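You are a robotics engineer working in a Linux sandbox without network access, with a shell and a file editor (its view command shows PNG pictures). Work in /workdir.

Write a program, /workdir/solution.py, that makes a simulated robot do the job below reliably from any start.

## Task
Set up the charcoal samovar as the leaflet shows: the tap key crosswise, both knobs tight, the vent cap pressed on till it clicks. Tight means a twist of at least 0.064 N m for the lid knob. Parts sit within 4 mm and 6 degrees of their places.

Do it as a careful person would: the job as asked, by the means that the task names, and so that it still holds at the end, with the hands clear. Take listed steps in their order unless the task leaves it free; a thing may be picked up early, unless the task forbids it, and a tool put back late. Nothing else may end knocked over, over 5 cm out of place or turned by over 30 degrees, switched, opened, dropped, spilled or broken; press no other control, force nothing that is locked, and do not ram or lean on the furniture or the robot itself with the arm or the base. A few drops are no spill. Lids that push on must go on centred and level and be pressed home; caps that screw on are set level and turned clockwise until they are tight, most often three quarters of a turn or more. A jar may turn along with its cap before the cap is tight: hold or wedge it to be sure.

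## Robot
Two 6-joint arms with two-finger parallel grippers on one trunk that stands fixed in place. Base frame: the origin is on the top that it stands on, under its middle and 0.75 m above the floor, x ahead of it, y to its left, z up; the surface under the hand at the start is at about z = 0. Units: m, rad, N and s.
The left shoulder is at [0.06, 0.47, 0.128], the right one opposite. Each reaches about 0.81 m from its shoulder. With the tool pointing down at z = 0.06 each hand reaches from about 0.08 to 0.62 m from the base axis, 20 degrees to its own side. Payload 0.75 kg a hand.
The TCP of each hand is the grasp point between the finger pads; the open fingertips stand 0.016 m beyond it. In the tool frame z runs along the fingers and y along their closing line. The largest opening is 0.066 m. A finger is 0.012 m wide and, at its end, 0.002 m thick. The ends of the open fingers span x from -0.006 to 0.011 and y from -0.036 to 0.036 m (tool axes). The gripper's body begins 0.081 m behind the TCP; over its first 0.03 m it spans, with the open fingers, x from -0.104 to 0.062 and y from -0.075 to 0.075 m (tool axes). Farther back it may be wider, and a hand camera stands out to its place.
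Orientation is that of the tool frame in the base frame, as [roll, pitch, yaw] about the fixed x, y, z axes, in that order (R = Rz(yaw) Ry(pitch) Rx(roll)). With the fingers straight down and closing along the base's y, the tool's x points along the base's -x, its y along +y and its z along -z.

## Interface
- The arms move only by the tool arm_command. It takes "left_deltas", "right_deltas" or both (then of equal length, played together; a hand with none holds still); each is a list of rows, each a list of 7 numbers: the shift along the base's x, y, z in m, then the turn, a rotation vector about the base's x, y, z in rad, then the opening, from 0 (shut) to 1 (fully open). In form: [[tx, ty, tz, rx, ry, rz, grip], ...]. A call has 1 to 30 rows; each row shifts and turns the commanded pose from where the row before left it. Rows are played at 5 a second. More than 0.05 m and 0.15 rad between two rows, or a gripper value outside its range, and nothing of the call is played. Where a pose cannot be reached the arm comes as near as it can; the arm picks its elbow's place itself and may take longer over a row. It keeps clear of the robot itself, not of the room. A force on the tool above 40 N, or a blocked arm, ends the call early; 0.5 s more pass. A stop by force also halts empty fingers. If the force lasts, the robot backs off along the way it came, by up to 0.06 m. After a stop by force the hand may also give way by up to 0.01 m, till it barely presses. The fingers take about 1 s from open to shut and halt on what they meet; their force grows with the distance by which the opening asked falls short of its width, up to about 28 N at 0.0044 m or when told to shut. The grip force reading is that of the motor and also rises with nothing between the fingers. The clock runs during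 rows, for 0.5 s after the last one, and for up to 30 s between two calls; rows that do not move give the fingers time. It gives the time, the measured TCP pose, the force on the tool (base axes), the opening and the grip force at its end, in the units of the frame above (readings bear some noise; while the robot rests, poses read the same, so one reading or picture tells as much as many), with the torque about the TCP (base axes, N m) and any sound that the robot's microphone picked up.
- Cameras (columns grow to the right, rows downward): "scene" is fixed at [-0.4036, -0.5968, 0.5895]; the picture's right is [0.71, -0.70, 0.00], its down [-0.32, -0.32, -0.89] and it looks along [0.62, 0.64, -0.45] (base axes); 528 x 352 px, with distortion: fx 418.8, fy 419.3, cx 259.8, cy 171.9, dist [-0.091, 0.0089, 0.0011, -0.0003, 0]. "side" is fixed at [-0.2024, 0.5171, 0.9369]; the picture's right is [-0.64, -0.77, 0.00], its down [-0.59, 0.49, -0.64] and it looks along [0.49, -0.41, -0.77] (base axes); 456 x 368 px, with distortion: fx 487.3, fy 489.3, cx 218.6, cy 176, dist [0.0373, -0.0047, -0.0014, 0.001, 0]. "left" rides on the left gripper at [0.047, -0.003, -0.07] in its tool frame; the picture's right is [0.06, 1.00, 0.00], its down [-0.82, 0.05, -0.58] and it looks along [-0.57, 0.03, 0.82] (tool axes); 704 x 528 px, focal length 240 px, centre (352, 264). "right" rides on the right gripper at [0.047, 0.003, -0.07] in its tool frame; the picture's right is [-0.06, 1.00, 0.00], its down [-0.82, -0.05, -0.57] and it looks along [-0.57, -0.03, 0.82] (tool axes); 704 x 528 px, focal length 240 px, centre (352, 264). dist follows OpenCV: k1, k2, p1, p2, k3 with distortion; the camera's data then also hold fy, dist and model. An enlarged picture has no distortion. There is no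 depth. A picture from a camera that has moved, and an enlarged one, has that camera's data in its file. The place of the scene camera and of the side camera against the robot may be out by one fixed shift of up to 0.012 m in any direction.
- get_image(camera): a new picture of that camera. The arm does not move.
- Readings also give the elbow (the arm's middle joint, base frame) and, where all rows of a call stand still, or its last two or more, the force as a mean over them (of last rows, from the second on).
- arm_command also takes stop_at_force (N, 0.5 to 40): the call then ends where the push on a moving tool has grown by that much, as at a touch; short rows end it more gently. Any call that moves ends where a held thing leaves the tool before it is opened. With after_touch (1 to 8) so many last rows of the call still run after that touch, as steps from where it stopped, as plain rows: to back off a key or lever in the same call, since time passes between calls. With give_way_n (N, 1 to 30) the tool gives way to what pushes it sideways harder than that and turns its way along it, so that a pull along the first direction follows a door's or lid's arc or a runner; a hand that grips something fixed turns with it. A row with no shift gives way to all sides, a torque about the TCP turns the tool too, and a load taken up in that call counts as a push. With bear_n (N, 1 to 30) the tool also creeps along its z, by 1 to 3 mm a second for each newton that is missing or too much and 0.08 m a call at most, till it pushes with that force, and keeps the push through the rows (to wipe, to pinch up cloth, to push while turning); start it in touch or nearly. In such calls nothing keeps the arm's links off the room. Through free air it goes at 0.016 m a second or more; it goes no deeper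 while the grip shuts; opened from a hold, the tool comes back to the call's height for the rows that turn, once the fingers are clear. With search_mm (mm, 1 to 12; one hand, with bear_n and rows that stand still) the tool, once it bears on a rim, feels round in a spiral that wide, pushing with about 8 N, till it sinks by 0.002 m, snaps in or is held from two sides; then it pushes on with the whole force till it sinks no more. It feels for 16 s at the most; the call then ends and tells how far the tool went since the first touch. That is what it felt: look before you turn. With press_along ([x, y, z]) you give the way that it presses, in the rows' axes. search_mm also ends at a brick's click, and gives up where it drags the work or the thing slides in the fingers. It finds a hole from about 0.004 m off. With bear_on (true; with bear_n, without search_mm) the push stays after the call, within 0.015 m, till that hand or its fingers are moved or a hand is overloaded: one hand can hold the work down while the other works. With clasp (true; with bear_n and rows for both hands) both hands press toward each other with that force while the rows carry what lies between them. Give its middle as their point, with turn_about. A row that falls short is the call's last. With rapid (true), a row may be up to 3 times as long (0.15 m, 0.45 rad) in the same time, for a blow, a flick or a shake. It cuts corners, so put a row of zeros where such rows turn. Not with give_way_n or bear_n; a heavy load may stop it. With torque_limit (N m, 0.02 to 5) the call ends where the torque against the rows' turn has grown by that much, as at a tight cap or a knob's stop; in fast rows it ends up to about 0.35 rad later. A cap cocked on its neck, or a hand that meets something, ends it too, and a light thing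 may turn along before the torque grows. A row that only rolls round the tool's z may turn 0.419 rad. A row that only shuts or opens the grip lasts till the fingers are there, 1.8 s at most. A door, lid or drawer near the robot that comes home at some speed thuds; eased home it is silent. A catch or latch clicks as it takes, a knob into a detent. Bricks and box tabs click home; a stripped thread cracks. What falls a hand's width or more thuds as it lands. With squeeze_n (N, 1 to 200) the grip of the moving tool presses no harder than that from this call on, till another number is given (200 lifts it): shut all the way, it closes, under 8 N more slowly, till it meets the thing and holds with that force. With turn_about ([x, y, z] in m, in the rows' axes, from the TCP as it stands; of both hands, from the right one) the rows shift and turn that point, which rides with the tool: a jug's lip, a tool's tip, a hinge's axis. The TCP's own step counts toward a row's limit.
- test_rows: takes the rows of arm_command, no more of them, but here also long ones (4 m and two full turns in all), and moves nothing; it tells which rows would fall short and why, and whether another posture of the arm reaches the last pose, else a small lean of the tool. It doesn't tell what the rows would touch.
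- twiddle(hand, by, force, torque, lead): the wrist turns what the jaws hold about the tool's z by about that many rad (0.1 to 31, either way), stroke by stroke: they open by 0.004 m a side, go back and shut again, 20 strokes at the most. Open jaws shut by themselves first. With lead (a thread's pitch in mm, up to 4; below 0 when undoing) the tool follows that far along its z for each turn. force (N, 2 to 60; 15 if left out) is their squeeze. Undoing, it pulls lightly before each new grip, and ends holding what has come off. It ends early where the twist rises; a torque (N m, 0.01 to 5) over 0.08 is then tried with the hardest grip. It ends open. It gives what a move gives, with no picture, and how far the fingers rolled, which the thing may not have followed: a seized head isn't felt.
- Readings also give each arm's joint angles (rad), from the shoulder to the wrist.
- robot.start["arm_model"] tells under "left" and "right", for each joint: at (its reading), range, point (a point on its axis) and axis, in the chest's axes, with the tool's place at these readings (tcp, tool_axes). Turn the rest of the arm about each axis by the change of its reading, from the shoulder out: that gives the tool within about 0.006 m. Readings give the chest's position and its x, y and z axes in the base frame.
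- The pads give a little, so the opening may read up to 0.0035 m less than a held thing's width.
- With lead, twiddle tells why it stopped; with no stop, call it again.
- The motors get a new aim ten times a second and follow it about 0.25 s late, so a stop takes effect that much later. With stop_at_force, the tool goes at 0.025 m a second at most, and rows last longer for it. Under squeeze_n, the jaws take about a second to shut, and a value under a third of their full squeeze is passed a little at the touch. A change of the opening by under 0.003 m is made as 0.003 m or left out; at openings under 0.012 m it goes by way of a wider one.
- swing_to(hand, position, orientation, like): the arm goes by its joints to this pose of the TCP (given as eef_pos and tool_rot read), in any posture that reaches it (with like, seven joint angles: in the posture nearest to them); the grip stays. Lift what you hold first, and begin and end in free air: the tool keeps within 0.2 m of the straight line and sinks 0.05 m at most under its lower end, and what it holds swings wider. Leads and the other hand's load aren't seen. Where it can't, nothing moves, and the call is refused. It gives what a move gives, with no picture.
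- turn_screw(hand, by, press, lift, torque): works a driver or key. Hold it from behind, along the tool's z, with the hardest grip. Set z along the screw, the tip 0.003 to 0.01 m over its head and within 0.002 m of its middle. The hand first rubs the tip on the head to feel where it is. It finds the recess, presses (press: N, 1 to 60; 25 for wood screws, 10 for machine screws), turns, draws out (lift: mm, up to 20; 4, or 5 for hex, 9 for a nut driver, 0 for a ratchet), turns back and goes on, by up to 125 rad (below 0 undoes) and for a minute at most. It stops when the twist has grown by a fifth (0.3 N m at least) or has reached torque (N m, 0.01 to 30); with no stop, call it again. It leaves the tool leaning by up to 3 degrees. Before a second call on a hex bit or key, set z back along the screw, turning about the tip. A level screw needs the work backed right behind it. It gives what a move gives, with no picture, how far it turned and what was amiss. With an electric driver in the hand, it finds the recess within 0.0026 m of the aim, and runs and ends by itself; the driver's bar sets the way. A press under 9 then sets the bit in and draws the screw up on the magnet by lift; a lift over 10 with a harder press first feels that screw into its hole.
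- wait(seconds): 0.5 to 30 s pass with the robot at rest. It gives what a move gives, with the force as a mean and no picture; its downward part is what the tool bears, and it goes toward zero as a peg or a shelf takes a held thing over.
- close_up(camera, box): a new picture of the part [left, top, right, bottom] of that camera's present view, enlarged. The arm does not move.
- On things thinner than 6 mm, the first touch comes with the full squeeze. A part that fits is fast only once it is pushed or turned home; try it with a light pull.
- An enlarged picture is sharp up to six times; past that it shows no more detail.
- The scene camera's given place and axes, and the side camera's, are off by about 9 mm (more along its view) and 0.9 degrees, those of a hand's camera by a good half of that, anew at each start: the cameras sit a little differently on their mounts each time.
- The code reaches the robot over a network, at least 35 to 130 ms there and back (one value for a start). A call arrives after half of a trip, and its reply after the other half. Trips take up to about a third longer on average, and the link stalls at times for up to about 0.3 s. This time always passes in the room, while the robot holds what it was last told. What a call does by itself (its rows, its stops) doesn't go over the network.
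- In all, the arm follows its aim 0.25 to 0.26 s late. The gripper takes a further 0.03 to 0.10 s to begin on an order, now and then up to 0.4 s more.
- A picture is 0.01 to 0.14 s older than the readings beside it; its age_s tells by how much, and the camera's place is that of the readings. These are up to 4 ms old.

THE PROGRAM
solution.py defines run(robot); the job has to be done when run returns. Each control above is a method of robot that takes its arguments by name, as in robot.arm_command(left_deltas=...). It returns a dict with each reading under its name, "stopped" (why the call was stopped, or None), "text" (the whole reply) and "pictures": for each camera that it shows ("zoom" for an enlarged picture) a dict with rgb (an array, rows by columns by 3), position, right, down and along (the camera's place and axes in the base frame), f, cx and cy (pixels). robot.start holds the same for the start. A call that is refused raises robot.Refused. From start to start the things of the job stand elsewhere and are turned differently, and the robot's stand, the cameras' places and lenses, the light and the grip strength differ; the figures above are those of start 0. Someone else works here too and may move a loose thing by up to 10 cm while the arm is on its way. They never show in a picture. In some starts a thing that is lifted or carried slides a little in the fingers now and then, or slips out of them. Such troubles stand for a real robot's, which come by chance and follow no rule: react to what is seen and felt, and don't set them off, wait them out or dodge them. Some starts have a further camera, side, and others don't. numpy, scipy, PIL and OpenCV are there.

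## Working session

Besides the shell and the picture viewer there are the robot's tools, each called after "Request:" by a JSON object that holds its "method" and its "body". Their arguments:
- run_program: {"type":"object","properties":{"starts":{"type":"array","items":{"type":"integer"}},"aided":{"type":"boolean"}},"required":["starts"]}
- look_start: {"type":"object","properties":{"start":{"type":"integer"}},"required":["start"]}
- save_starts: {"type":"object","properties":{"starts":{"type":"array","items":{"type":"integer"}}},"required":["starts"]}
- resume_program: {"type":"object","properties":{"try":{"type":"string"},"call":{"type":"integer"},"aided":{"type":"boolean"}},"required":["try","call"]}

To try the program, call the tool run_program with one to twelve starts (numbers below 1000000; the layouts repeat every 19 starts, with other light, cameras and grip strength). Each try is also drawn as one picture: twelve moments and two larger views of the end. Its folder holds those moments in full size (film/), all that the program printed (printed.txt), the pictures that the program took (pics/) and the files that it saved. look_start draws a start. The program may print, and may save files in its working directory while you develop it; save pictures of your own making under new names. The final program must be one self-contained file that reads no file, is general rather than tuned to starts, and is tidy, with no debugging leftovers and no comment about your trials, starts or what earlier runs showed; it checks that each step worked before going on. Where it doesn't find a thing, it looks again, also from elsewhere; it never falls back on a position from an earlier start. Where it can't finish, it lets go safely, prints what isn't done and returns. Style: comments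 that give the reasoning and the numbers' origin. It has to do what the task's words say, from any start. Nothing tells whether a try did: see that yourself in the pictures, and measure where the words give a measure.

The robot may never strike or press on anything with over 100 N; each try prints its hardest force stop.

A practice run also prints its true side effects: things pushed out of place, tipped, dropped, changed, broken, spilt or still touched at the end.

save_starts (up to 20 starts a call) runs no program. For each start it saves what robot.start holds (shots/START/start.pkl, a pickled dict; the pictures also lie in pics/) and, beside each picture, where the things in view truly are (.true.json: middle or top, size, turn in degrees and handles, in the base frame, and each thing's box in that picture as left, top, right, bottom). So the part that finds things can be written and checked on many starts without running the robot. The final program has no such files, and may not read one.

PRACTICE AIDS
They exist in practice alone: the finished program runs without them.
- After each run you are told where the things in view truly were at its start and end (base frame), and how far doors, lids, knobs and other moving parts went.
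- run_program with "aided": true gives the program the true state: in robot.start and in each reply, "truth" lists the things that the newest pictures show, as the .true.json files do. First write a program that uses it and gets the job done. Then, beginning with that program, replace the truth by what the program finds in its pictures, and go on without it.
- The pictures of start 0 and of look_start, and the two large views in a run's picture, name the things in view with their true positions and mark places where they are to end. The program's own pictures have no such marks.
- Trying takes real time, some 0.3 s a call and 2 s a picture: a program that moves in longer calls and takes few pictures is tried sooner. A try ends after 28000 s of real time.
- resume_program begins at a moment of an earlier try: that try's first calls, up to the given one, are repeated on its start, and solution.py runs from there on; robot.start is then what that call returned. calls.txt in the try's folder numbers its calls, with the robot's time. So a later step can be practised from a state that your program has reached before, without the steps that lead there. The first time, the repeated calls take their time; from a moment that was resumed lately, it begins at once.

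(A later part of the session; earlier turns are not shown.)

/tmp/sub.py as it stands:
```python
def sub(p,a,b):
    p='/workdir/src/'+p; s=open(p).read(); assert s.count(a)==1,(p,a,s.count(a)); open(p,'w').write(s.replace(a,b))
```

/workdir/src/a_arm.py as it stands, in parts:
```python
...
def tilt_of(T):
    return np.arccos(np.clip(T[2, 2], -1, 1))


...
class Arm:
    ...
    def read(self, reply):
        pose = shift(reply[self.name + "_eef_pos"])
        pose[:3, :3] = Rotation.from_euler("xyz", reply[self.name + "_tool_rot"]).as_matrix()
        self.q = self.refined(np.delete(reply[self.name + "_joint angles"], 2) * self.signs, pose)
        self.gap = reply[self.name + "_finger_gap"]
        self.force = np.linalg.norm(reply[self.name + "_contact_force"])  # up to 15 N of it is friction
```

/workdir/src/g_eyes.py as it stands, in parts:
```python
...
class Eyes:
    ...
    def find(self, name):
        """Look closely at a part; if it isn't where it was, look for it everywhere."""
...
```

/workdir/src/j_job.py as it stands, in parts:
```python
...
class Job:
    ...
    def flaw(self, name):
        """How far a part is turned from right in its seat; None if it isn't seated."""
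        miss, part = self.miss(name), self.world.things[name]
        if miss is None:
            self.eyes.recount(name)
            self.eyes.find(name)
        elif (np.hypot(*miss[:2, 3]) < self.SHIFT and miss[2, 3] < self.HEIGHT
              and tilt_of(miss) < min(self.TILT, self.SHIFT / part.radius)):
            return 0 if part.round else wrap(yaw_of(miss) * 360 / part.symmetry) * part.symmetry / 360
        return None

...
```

```bash
cd /workdir; grep -an "" runs/043_start3/printed.txt | sed -n '/saved s1/,/saved s2/p' | cut -c1-140; cat src/e_vision.py
```

```text
11:saved s1 at call 273 t 428.1
12: inspect tap key [ 35.  153.4   6.7] 103.32 0.74
13:tap key 22.0 [189.4 -23.4 111.2] left True 8.2 lean 70.0 [52. 52.]
14: sight tap key [ 0.2  0.1 -0.7  0.1  0.  -0.4] 0.77
15: at [-0.  -0.2  1.1  2.1  1.   3.7]
16: gap 21.0
17:   # 316 arm_command stopped in row 19 (left hand): the held thing left the tool; the commanded pose is now the measured one
18:Mishap: the left arm was stopped: stopped in row 19 (left hand): the held thing left the tool; the commanded pose is now the measured one
19:review [ 0.8  0.9 -0.6  0.   0.   6.8] 0.42
20: inspect tap key [134.5  98.4  30.5] 100.98 0.12
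21: inspect tap key [165.5 171.4  14.3] 103.71 0.73
22:tap key 22.0 [190.3 -23.4 110.6] left True 8.31 lean 65.0 [52. 52.]
23: sight tap key [ 0.   0.1 -0.6  0.6 -0.1 -2.1] 0.77
24: at [-0.4  0.1 -0.2  7.1  7.9  3.6]
25: gap 21.0
26: base samovar [-0.5 -0.3  0.  -0.   0.  -4. ] 0.53
27: locate tap key [-0.2  0.9  0.9 21.9 -8.1 -5.7] 0.71
28: base samovar [ 0.4 -0.3  1.5 -0.  -0.   3.5] 0.54
29: locate tap key [  0.6  -2.2   0.6   4.7  22.5 -90.7] 0.62
30: hover [ 0.2  0.1 -0.1 -3.   3.  -5.4]
31: down [ 0.2  0.1 -1.2 -0.4  4.2  0.4]
32: base samovar [-1.   1.1 -1.3  0.  -0.  -1.6] 0.56
33: locate tap key [-1.   2.9 -3.7 42.9 -9.4 91. ] 0.78
34: miss [-0.2  1.5 -1.2] 2.61
35: base samovar [-0.3 -0.2  0.3  0.   0.  -0.1] 0.56
36: locate tap key [  0.2  -1.4  -8.9 -34.   11.6  11. ] 0.75
37:check tap key [0.3 0.3 0.6] 0.58 -24.09
38:swivel left 2.0 lean 0.0 [21.5 21.5]
39: sight tap key [ 0.1  0.2 -0.2 -1.3 -1.8 -0.3] 0.78
40: at [ 0.3  0.4 -1.1 -8.5  2.   6.3]
41: gap 5.3
42: base samovar [ 0.4 -0.2  2.2 -0.  -0.   1.8] 0.6
43: locate tap key [  0.3  -0.7   0.2 -11.5  -2.7  -3.7] 0.74
44:check tap key [ 0.4 -0.2 -1.5] 0.59 -0.31
45:Done: put the tap key in crosswise
46:saved s2 at call 572 t 917.0


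# ---------------------------------------------------------------- pictures

class View:
    """A picture from a hand's camera, with the joint angles that it was taken at."""

    def __init__(self, arm, other, picture):
        self.arm, self.rgb = arm, picture["rgb"]
        self.focal, self.centre = picture["f"], np.array([picture["cx"], picture["cy"]]) - 0.5
        stated = np.eye(4)
        stated[:3] = np.transpose([picture[key] for key in ("right", "down", "along", "position")])
        self.q = arm.refined(arm.q, stated, Arm.CAMERA[arm.name])
        self.postures = [(arm, self.q, arm.gap), (other, other.q, other.gap)]
        self.smooth = cv2.GaussianBlur(self.rgb, (0, 0), 0.8)
        self.place()

    def place(self):
        self.pose = self.arm.tool(self.q) @ self.arm.mount()
        self.eye = self.pose[:3, 3]
        self.arms = [thing for posture in self.postures for thing in arm_things(*posture)]

    def shift(self, T):
        """Correct the camera's pose by this motion."""
        self.pose = T @ self.pose
        self.eye = self.pose[:3, 3]

    def project(self, points):
        """Pixels, and pixels to a metre there."""
        local = (points - self.eye) @ self.pose[:3, :3]
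        scale = self.focal / np.maximum(local[..., 2], 1e-3)
        return self.centre + local[..., :2] * scale[..., None], scale

    def shows(self, pixels, border=3):
        return ((pixels > border) & (pixels < np.array(self.rgb.shape[1::-1]) - 1 - border)).all(-1)

    def sees(self, points, things):
        """Which points are in the picture and not behind a thing or an arm?"""
        seen = self.shows(self.project(points)[0])
        for thing, margin in [(t, -0.3 * MM) for t in things] + [(t, 1.5 * MM) for t in self.arms]:
            if seen.any():
                seen[seen] = ~thing.hides(points[seen], self.eye, margin)
        return seen

    def tint(self, colour):
        """How well each pixel has this colour, 0 to 1. Ratios of channels don't change with shade."""
        red, green, blue = np.moveaxis(np.log(self.smooth + np.float32(8)) - self.arm.cast, 2, 0)
        if colour == BRASS:  # green over blue is 0.5 to 1 on brass, 0.3 on the board
            margin = np.minimum(green - blue - 0.42, 0.75 - red + green)
        elif colour == RED:  # red over green is 1 and more on the teapot, 0.4 on the board
            margin = np.minimum(red - green - 0.62, 0.3 - green + blue)
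        else:
            margin = np.minimum(0.19 - np.hypot(red - green, green - blue), 0.5 * (np.log(115) - green))
        return np.clip(0.5 + margin / 0.16, 0, 1).astype(np.float32)

    def cover(self, things):
        """A picture that is 0 where these things or the arms are, and 1 elsewhere."""
        free = np.ones(self.rgb.shape[:2], np.uint8)
        for thing in [*things, *self.arms]:
            for piece in [piece for solid in thing.solids for piece in solid.pieces()]:
                pixels, scale = self.project(apply(thing.pose, piece))
                ahead = scale < self.focal / 0.004
                if ahead.sum() > 2:
                    cv2.fillConvexPoly(free, cv2.convexHull(pixels[ahead].clip(-2e4, 2e4).astype(np.int32)), 0)
        return cv2.erode(free, np.ones((3, 3)), iterations=int(self.focal / 120)).astype(np.float32)


def wide_pixels(camera, points):
    """Where points lie in the whole picture of a hand camera with this pose (or these poses)."""
    local = (points - camera[..., None, :3, 3]) @ camera[..., :3, :3]
    return [352, 264] + 240 * local[..., :2] / np.maximum(local[..., 2:], 1e-3)


def in_sight(points, camera, things):
    """Which of the points would a hand camera with this pose see past these things?"""
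    seen = (abs(wide_pixels(camera, points) - [352, 264]) < [340, 250]).all(1)
    for thing in things:
        if seen.any():
            seen[seen] = ~thing.hides(points[seen], camera[:3, 3], 0)
    return seen


def sample(image, pixels):
    """The image's values at an array of pixels (rows, columns, 2)."""
    return cv2.remap(image, pixels.astype(np.float32), None, cv2.INTER_LINEAR, borderMode=cv2.BORDER_REPLICATE)


def matches(views):
    """Rays to the same feature from two views: both views' numbers and both rays, as arrays."""
    sift, features = cv2.SIFT_create(1200, contrastThreshold=0.03), []
    for view in views:
        keys, codes = sift.detectAndCompute(cv2.cvtColor(view.rgb, cv2.COLOR_RGB2GRAY), None)
        pixels = cv2.KeyPoint_convert(keys) - 0.25  # SIFT's doubled first octave shifts them by this
        features.append((np.c_[(pixels - view.centre) / view.focal, np.ones(len(keys))],
                         np.sqrt(codes / codes.sum(1, keepdims=True))))
    found = []
    for i, j in itertools.combinations(range(len(views)), 2):
        likeness = features[i][1] @ features[j][1].T
        each, best = np.arange(len(likeness)), likeness.argmax(1)
        first = likeness[each, best]
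        good = first >= likeness.max(0)[best]
        likeness[each, best] = 0
        good &= 1 - first < 0.6 * (1 - likeness.max(1))  # Lowe's ratio test, squared
        a, b = features[i][0][good], features[j][0][best[good]]
        stays = np.linalg.norm(a - b, axis=1) < 0.015  # the hand's own fingers
        found.append(np.c_[np.tile([i, j], (len(a), 1)), a, b][~stays])
    found = np.vstack(found)
    return found[:, 0].astype(int), found[:, 1].astype(int), found[:, 2:5], found[:, 5:]


def calibrate(arms, views):
    """Find the joints' zeros and the cameras' mounts at which matched rays meet.

    The motors' readings are off by degrees, but by the same in every posture. Returns the
    points where the rays met.
    """
    i, j, a, b = matches(views)
    owner, q = np.array([arms.index(v.arm) for v in views]), np.array([v.q for v in views])
    # How far each error is expected to go, from the data sheet. It settles what rays can't show.
    expected = np.tile([1.5 * DEG, 0.5 * DEG, 0.5 * DEG] + [4 * DEG] * 3 + [5 * MM] * 3 + [0.4 * DEG] * 3
                       + [1 * MM] * 3 + [0.2 * DEG] * 2, 2)

    def rays(errors):
        poses = np.zeros((len(views), 4, 4))
        for k, (arm, own) in enumerate(zip(arms, errors.reshape(2, -1))):
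            poses[owner == k] = arm.tool(q[owner == k], own) @ arm.mount(own)
        R, eye = poses[:, :3, :3], poses[:, :3, 3]
        u, v = np.einsum("nij,nj->ni", R[i], a), np.einsum("nij,nj->ni", R[j], b)
        across = np.cross(eye[i] - eye[j], v), np.cross(eye[i] - eye[j], u)
        slope = [np.einsum("nij,ni->nj", R[k][:, :, :2], c) for k, c in zip((i, j), across)]
        miss = views[0].focal * (u * across[0]).sum(1) / np.linalg.norm(np.hstack(slope), axis=1)
        return miss, eye[i], unit(u), eye[j], unit(v)

    errors = np.concatenate([arm.errors for arm in arms])
    for scale in (20, 10, 5, 3, 2, 1, 1, 0.6, 0.6, 0.4, 0.4, 0.4, 0.4):
        miss = rays(errors)[0]
        J = np.transpose([rays(errors + step)[0] - miss for step in np.eye(len(errors)) * 1e-6]) / 1e-6
        # Neighbouring matches share their errors, so each counts as a tenth of a measurement.
        weight = 0.1 / (scale ** 2 + miss ** 2) * (abs(miss) < 5 * scale)
        errors = errors - np.linalg.solve(J.T * weight @ J + np.diag(expected ** -2.0),
                                          J.T @ (weight * miss) + errors / expected ** 2)
    for arm, own in zip(arms, errors.reshape(2, -1)):
        arm.errors = own
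        # The fingers, low in every picture, are grey: they tell the camera's colour cast.
        grey = np.log(np.median([v.smooth[400:460, 150:200] for v in views if v.arm is arm], (0, 1, 2)) + 8)
        arm.cast = grey - grey.mean()
    for view in views:
        view.place()
    miss, p, u, r, v = rays(errors)
    normal = np.cross(u, v)
    square = (normal ** 2).sum(1) + 1e-12
    reach = (np.cross(r - p, v) * normal).sum(1) / square
    good = (abs(miss) < 0.7) & (square > np.sin(8 * DEG) ** 2) & (reach > 0)
    return (p + reach[:, None] * u)[good]


# ---------------------------------------------------------------- fitting a shape to its edges

FIXED = 1e-5  # as a doubt: this stays as it is
SURE = 0.48  # a part's mean agreement is 0.55 to 0.85 where it is, and under 0.4 on anything else


def clearest(thing, views, others, count):
    """Those views that show the thing largest and most whole."""
    points = apply(thing.pose, thing.skin(thing.radius / 2))
    return sorted(views, key=lambda v: -v.sees(points, others).mean() * v.project(thing.middle)[1])[:count]


def outline(thing, view, others, spacing, solids=None):
    """Points and directions of those edges of the thing that the view should show."""
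    eye = apply(inv(thing.pose), view.eye)
    points, ways = map(np.vstack, zip(*[solid.edges(eye, spacing) for solid in solids or thing.solids]))
    points, ways = apply(thing.pose, points), ways @ thing.pose[:3, :3].T
    seen = view.sees(points, [thing, *others])
    return points[seen], ways[seen]


def edge_clues(thing, view, others, reach, solids=None):
    """Search across each edge of the thing that the view should show for edges in the picture.

    Returns, for each point on an edge, how a shift and turn of the thing moves it across the
    edge, and the offsets (both in metres at the thing) and strengths of the picture's edges.
    """
    points, ways = outline(thing, view, others, np.clip(thing.radius / 22, 1 * MM, 4 * MM), solids)
    if not len(points):
        return np.zeros((0, 6)), np.zeros((0, 4)), np.zeros((0, 4)), 1.0
    across = unit(np.cross(points - view.eye, ways))
    pixels = view.project(points)[0]
    along = unit(view.project(points + 1e-4 * ways)[0] - pixels)
    normal = along[:, ::-1] * [1, -1]
    scale = ((view.project(points + 1e-4 * across)[0] - pixels) * normal).sum(1) / 1e-4
    half = int(np.clip(reach * np.median(abs(scale)), 3, 40)) + 2
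    steps = np.arange(-half, half + 1.0)
    line = pixels[:, None] + steps[:, None] * normal[:, None]
    colour = sum(sample(view.smooth, line + k * along[:, None]).astype(np.float32) for k in (-1.5, 0, 1.5)) / 3
    contrast = np.linalg.norm(colour[:, 2:] - colour[:, :-2], axis=2) / (colour[:, 1:-1].mean(2) + 40)
    left, middle, right = contrast[:, :-2], contrast[:, 1:-1], contrast[:, 2:]
    peak = (middle > left) & (middle >= right) & view.shows(line[:, 2:-2], 0)
    offset = steps[2:-2] + 0.5 * (left - right) / np.minimum(left - 2 * middle + right, -1e-6)
    # The grain gives contrasts of up to 0.03; from 0.2 on an edge is as sure as it gets.
    strength = np.where(peak, np.clip((middle - 0.03) / 0.17, 0, 1) ** 0.5, 0)
    best = np.argsort(-strength * np.exp(-(steps[2:-2] / half) ** 2), 1)[:, :4]
    return (np.c_[across, np.cross(points - thing.middle, across)],
            np.take_along_axis(offset, best, 1) / scale[:, None], np.take_along_axis(strength, best, 1),
            1 / np.median(abs(scale)))


def agreement(thing, views, others, solids=None, blur=0.4 * MM):
    """For each point on the thing's edges, 0 to 1: do the pictures have an edge there?"""
    result = [np.zeros(3)]  # a thing that is hardly seen is not confirmed
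    for view in views:
        _, offset, strength, pixel = edge_clues(thing, view, others, 2 * blur, solids)
        result.append((strength * np.exp(-0.5 * (offset / max(blur, 0.7 * pixel)) ** 2)).max(1))
    return np.concatenate(result)


def fit(thing, views, others=(), reaches=(4, 2, 1), solids=None, doubt=(10 * MM, 15 * DEG, 15 * DEG)):
    """The thing, moved so that its edges lie on the pictures'.

    reaches: how far to search, round by round (mm). doubt: how unsure its place, tilt and yaw are.
    """
    first = thing
    prior = np.repeat(doubt, (3, 2, 1)) ** -2.0
    for reach in np.array(reaches) * MM:
        clues = [edge_clues(thing, view, others, reach, solids) for view in views]
        J, offset, strength = (np.vstack([clue[k] for clue in clues]) for k in range(3))
        pixel = np.concatenate([np.full(len(clue[0]), clue[3]) for clue in clues])
        gone = between(first.pose @ shift(first.centre), thing.pose @ shift(thing.centre))
        step = np.zeros(6)
        for share in (0.6, 0.5, 0.4, 0.35, 0.3, 0.25, 0.25, 0.25):
            blur = np.maximum(share * reach, 0.6 * pixel)
            miss = offset - (J @ step)[:, None]
            belief = strength * np.exp(-0.5 * (miss / blur[:, None]) ** 2)
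            belief /= (belief.sum(1, keepdims=True) + 0.2) * blur[:, None] ** 2 * 10
            step += np.linalg.solve(J.T * belief.sum(1) @ J + np.diag(prior),
                                    J.T @ (belief * miss).sum(1) - prior * (gone + step))
        thing = thing.at(moved(thing.pose @ shift(thing.centre), step) @ shift(-thing.centre))
    return thing


def spun(thing, views, others):
    """The thing, turned about its axis to where its handles, studs and the like are seen."""
    def merit(twin, blur):
        return (agreement(twin, views, others, twin.solids[1:], blur) - 0.3).sum()

    best = max([thing.at(thing.pose @ T) for T in about(2, np.arange(0, 360, 4) * DEG)],
               key=lambda twin: merit(twin, 1.5 * MM))
    # Pairs of studs and handles look the same half a turn on; only a close fit tells which it is.
    return max([fit(best.at(best.pose @ about(2, angle)), views, others, (3, 2, 1.5, 1)) for angle in (0, np.pi)],
               key=lambda twin: merit(twin, 0.5 * MM))


def edge_maps(view, zoom):
    """The picture, shrunk, as eight maps: is there an edge near here that runs this way?"""
    small = cv2.resize(view.rgb, None, fx=zoom, fy=zoom, interpolation=cv2.INTER_AREA).astype(np.float32)
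    small = cv2.GaussianBlur(small, (0, 0), 0.5)
    x, y = (cv2.Sobel(small, -1, *order) / 4 / (small.mean(2, keepdims=True) + 40) for order in ((1, 0), (0, 1)))
    square = (x * x + y * y).sum(2) + 1e-9
    strength = np.clip((np.sqrt(square) - 0.06) / 0.2, 0, 1)
    maps = [strength * (((y * np.cos(angle) - x * np.sin(angle)) ** 2).sum(2) / square) ** 4
            for angle in np.arange(8) * np.pi / 8]
    return np.array([cv2.GaussianBlur(cv2.dilate(m.astype(np.float32), np.ones((3, 3))), (0, 0), 1) for m in maps])


def search(guesses, views, others, span):
    """Slide each guess by up to span (x, y, z) to where its edges match best; best first."""
    thing = guesses[0]
    cell = np.clip(thing.radius / 30, 0.5 * MM, 2.5 * MM)
    shifts = np.array(list(itertools.product(*[np.arange(-s, s + cell, 1.5 * cell) for s in span])))
    scores = np.zeros((len(guesses), len(shifts)))
    for view in views:
        centre, scale = view.project(thing.middle)
        zoom = min(1, 1 / (scale * cell))
        offsets = np.rint((view.project(thing.middle + shifts)[0] - centre) * zoom).astype(int).clip(-70, 70)
        reach = abs(offsets).max() + 1
        maps = np.pad(edge_maps(view, zoom), [(0, 0), (reach, reach + 1), (reach, reach + 1)])
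        windows = np.lib.stride_tricks.sliding_window_view(maps, (2 * reach + 1,) * 2, (1, 2))
        for score, guess in zip(scores, guesses):
            points, ways = outline(guess, view, others, 5 * cell)
            pixels = view.project(points)[0]
            along = view.project(points + 1e-4 * ways)[0] - pixels
            way = np.rint(np.arctan2(along[:, 1], along[:, 0]) * 8 / np.pi).astype(int) % 8
            column, row = ((pixels + 0.5) * zoom).astype(int).T
            total = windows[way, row, column].sum(0) / (len(way) + 5)
            score += total[offsets[:, 1] + reach, offsets[:, 0] + reach]
    return [guesses[k].at(shift(shifts[scores[k].argmax()]) @ guesses[k].pose) for k in np.argsort(-scores.max(1))]


def ways_to_lie(thing, place, floor):
    """The thing on the floor at this place (x, y), in each way that it may have come to rest."""
    skin, guesses = thing.skin(thing.radius / 6), []
    for tilt in thing.tilts:
        count = 36 if abs(np.sin(tilt)) > 0.5 or not (thing.round or tilt) else 8 if abs(np.sin(tilt)) > 0.1 else 1
        for yaw in np.arange(count) * 2 * np.pi / count:
            T = about(2, yaw) @ about(1, tilt) @ shift(-thing.centre)
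            guesses.append(thing.at(shift(*place, floor - apply(T, skin)[:, 2].min()) @ T))
    return guesses


def recognise(guesses, views, others, span, spin=True):
    """The best fit that one of the guesses leads to, and how well the pictures agree with it."""
    best, merit = guesses[0], 0
    for guess in search(guesses, views, others, span)[:5]:
        thing = fit(guess, views, others, [*np.array([2.5, 1.6, 1]) * np.clip(guess.radius / 0.025, 1, 2.5), 1.5, 1])
        score = agreement(thing, views, others).mean()
        if score > merit:
            best, merit = thing, score
        if merit > 0.7:
            break
    if spin and len(best.solids) > 2:
        best = spun(best, views, others)
    return best, agreement(best, views, others).mean()


# ---------------------------------------------------------------- finding a part by its colour

class Votes:
    """A grid of cells, each with the share of the views in which it has a colour."""

    def __init__(self, views, colour, others, low, high, cell):
        self.low, self.cell = np.array(low), cell
        grid = np.stack(np.meshgrid(*map(np.arange, low, high, [cell] * 3), indexing="ij"), -1)
        flat = grid.astype(np.float32).reshape(len(grid), -1, 3)
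        total = 0
        for view in views:
            free = view.cover(others)
            pixels, scale = view.project(flat)
            total = total + (scale < view.focal / 0.02)[..., None] * cv2.remap(
                np.dstack([view.tint(colour) * free, free]), pixels.astype(np.float32), None, cv2.INTER_LINEAR)
        votes, seen = np.moveaxis(total.reshape(*grid.shape[:3], 2), -1, 0)
        # A cell that few views show is neither surely filled nor surely empty.
        doubt = min(0.7, 0.1 * len(views))
        self.surely = (votes / (seen + doubt)) ** 2
        self.maybe = ((votes + doubt) / (seen + doubt)) ** 2

    def cells(self, points):
        index = np.rint((points - self.low) / self.cell).astype(int).clip(0, np.array(self.surely.shape) - 1)
        return tuple(np.moveaxis(index, -1, 0))

    def peaks(self, radius, count):
        """The middles (x, y) of the strongest patches of about this radius."""
        size = 0.4 * radius / self.cell
        flat = (cv2.GaussianBlur(self.surely.max(2).astype(np.float32), (0, 0), size)
                - 0.5 * cv2.GaussianBlur(self.maybe.max(2).astype(np.float32), (0, 0), 3 * size))
        tops = np.argwhere(flat >= cv2.dilate(flat, np.ones((int(4 * size) | 1,) * 2)))
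        return self.low[:2] + self.cell * tops[np.argsort(-flat[tuple(tops.T)])[:count]]

    def guess(self, thing, place, floor):
        """How well the thing, lying at its best near this place, fills the cells, and the thing so."""
        random = np.random.default_rng(0)
        skin = random.permutation(thing.skin(thing.radius / 10))[:150]
        shell = thing.centre + random.uniform(-1, 1, (6000, 3)) * (thing.radius + 4 * self.cell)
        apart = thing.at(np.eye(4)).distance(shell)
        shell = shell[(apart > 1.5 * self.cell) & (apart < 4 * self.cell)][:150]
        steps = np.arange(-4, 5) * max(0.08 * thing.radius, self.cell)
        shifts = np.array(list(itertools.product(place[0] + steps, place[1] + steps,
                                                 floor + np.array([0, 4, 8]) * MM)))[:, None]
        found = []
        for tilt in thing.tilts:
            for yaw in [0] if thing.round and abs(np.sin(tilt)) < 0.1 else np.arange(0, 360, 30) * DEG:
                T = about(2, yaw) @ about(1, tilt) @ shift(-thing.centre)
                T = shift(0, 0, -apply(T, skin)[:, 2].min()) @ T
                outside = apply(T, shell)
                score = (self.surely[self.cells(apply(T, skin) + shifts)].mean(1)
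                         - self.maybe[self.cells(outside[outside[:, 2] > 0] + shifts)].mean(1))
                found.append((score.max(), thing.at(shift(shifts[score.argmax(), 0]) @ T, rough=True)))
        return max(found, key=lambda guess: guess[0])


def leaning_board(points):
    """The leaflet: the steep plane on which most of the points lie, as a slab down to the table."""
    points = points[(abs(points - [0.4, 0, 0.17]) < [0.4, 0.65, 0.14]).all(1)]
    random, best = np.random.default_rng(0), points[:0]
    for a, b, c in random.choice(points, (300, 3)) if len(points) else []:
        normal = unit(np.cross(b - a, c - a))
        on = points[abs((points - a) @ normal) < 3 * MM]
        if 0.01 < abs(normal[2]) < 0.7 and len(on) > len(best):
            best, facing = on, normal * np.sign(normal[2])
    if len(best) < 40:
        return None
    across = unit(np.cross(UP, facing))
    rise, middle = np.cross(facing, across), best.mean(0)
    ends = np.percentile((best - middle) @ across, [1, 99]) + [-0.03, 0.03]  # its margins are blank
    top = np.percentile(best[:, 2], 99) + 0.025
    face = np.array([middle + end * across + (z - middle[2]) / rise[2] * rise for end in ends for z in (0, top)])
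    return Thing("leaflet", [Hull(np.vstack([face, face * [1, 1, 0] - 0.07 * facing * [1, 1, 0]]) / MM)])
```

```bash
cd /workdir; cat > /tmp/e.py <<'EOF'
exec(open('/tmp/sub.py').read())
sub('j_job.py',"""            self.eyes.find(name)
        elif (np.hypot(*miss[:2, 3]) < self.SHIFT and miss[2, 3] < self.HEIGHT
              and tilt_of(miss) < min(self.TILT, self.SHIFT / part.radius)):""",
"""            self.eyes.find(name)
            miss = self.miss(name)  # it may have slid home after it was let go
        if (miss is not None and np.hypot(*miss[:2, 3]) < self.SHIFT and miss[2, 3] < self.HEIGHT
                and tilt_of(miss) < min(self.TILT, self.SHIFT / part.radius)):""")
EOF
python3 /tmp/e.py; python3 -c "
import sys; sys.path.insert(0,'/workdir/dev')
from devlib import *"
```

```text
(no output)
```

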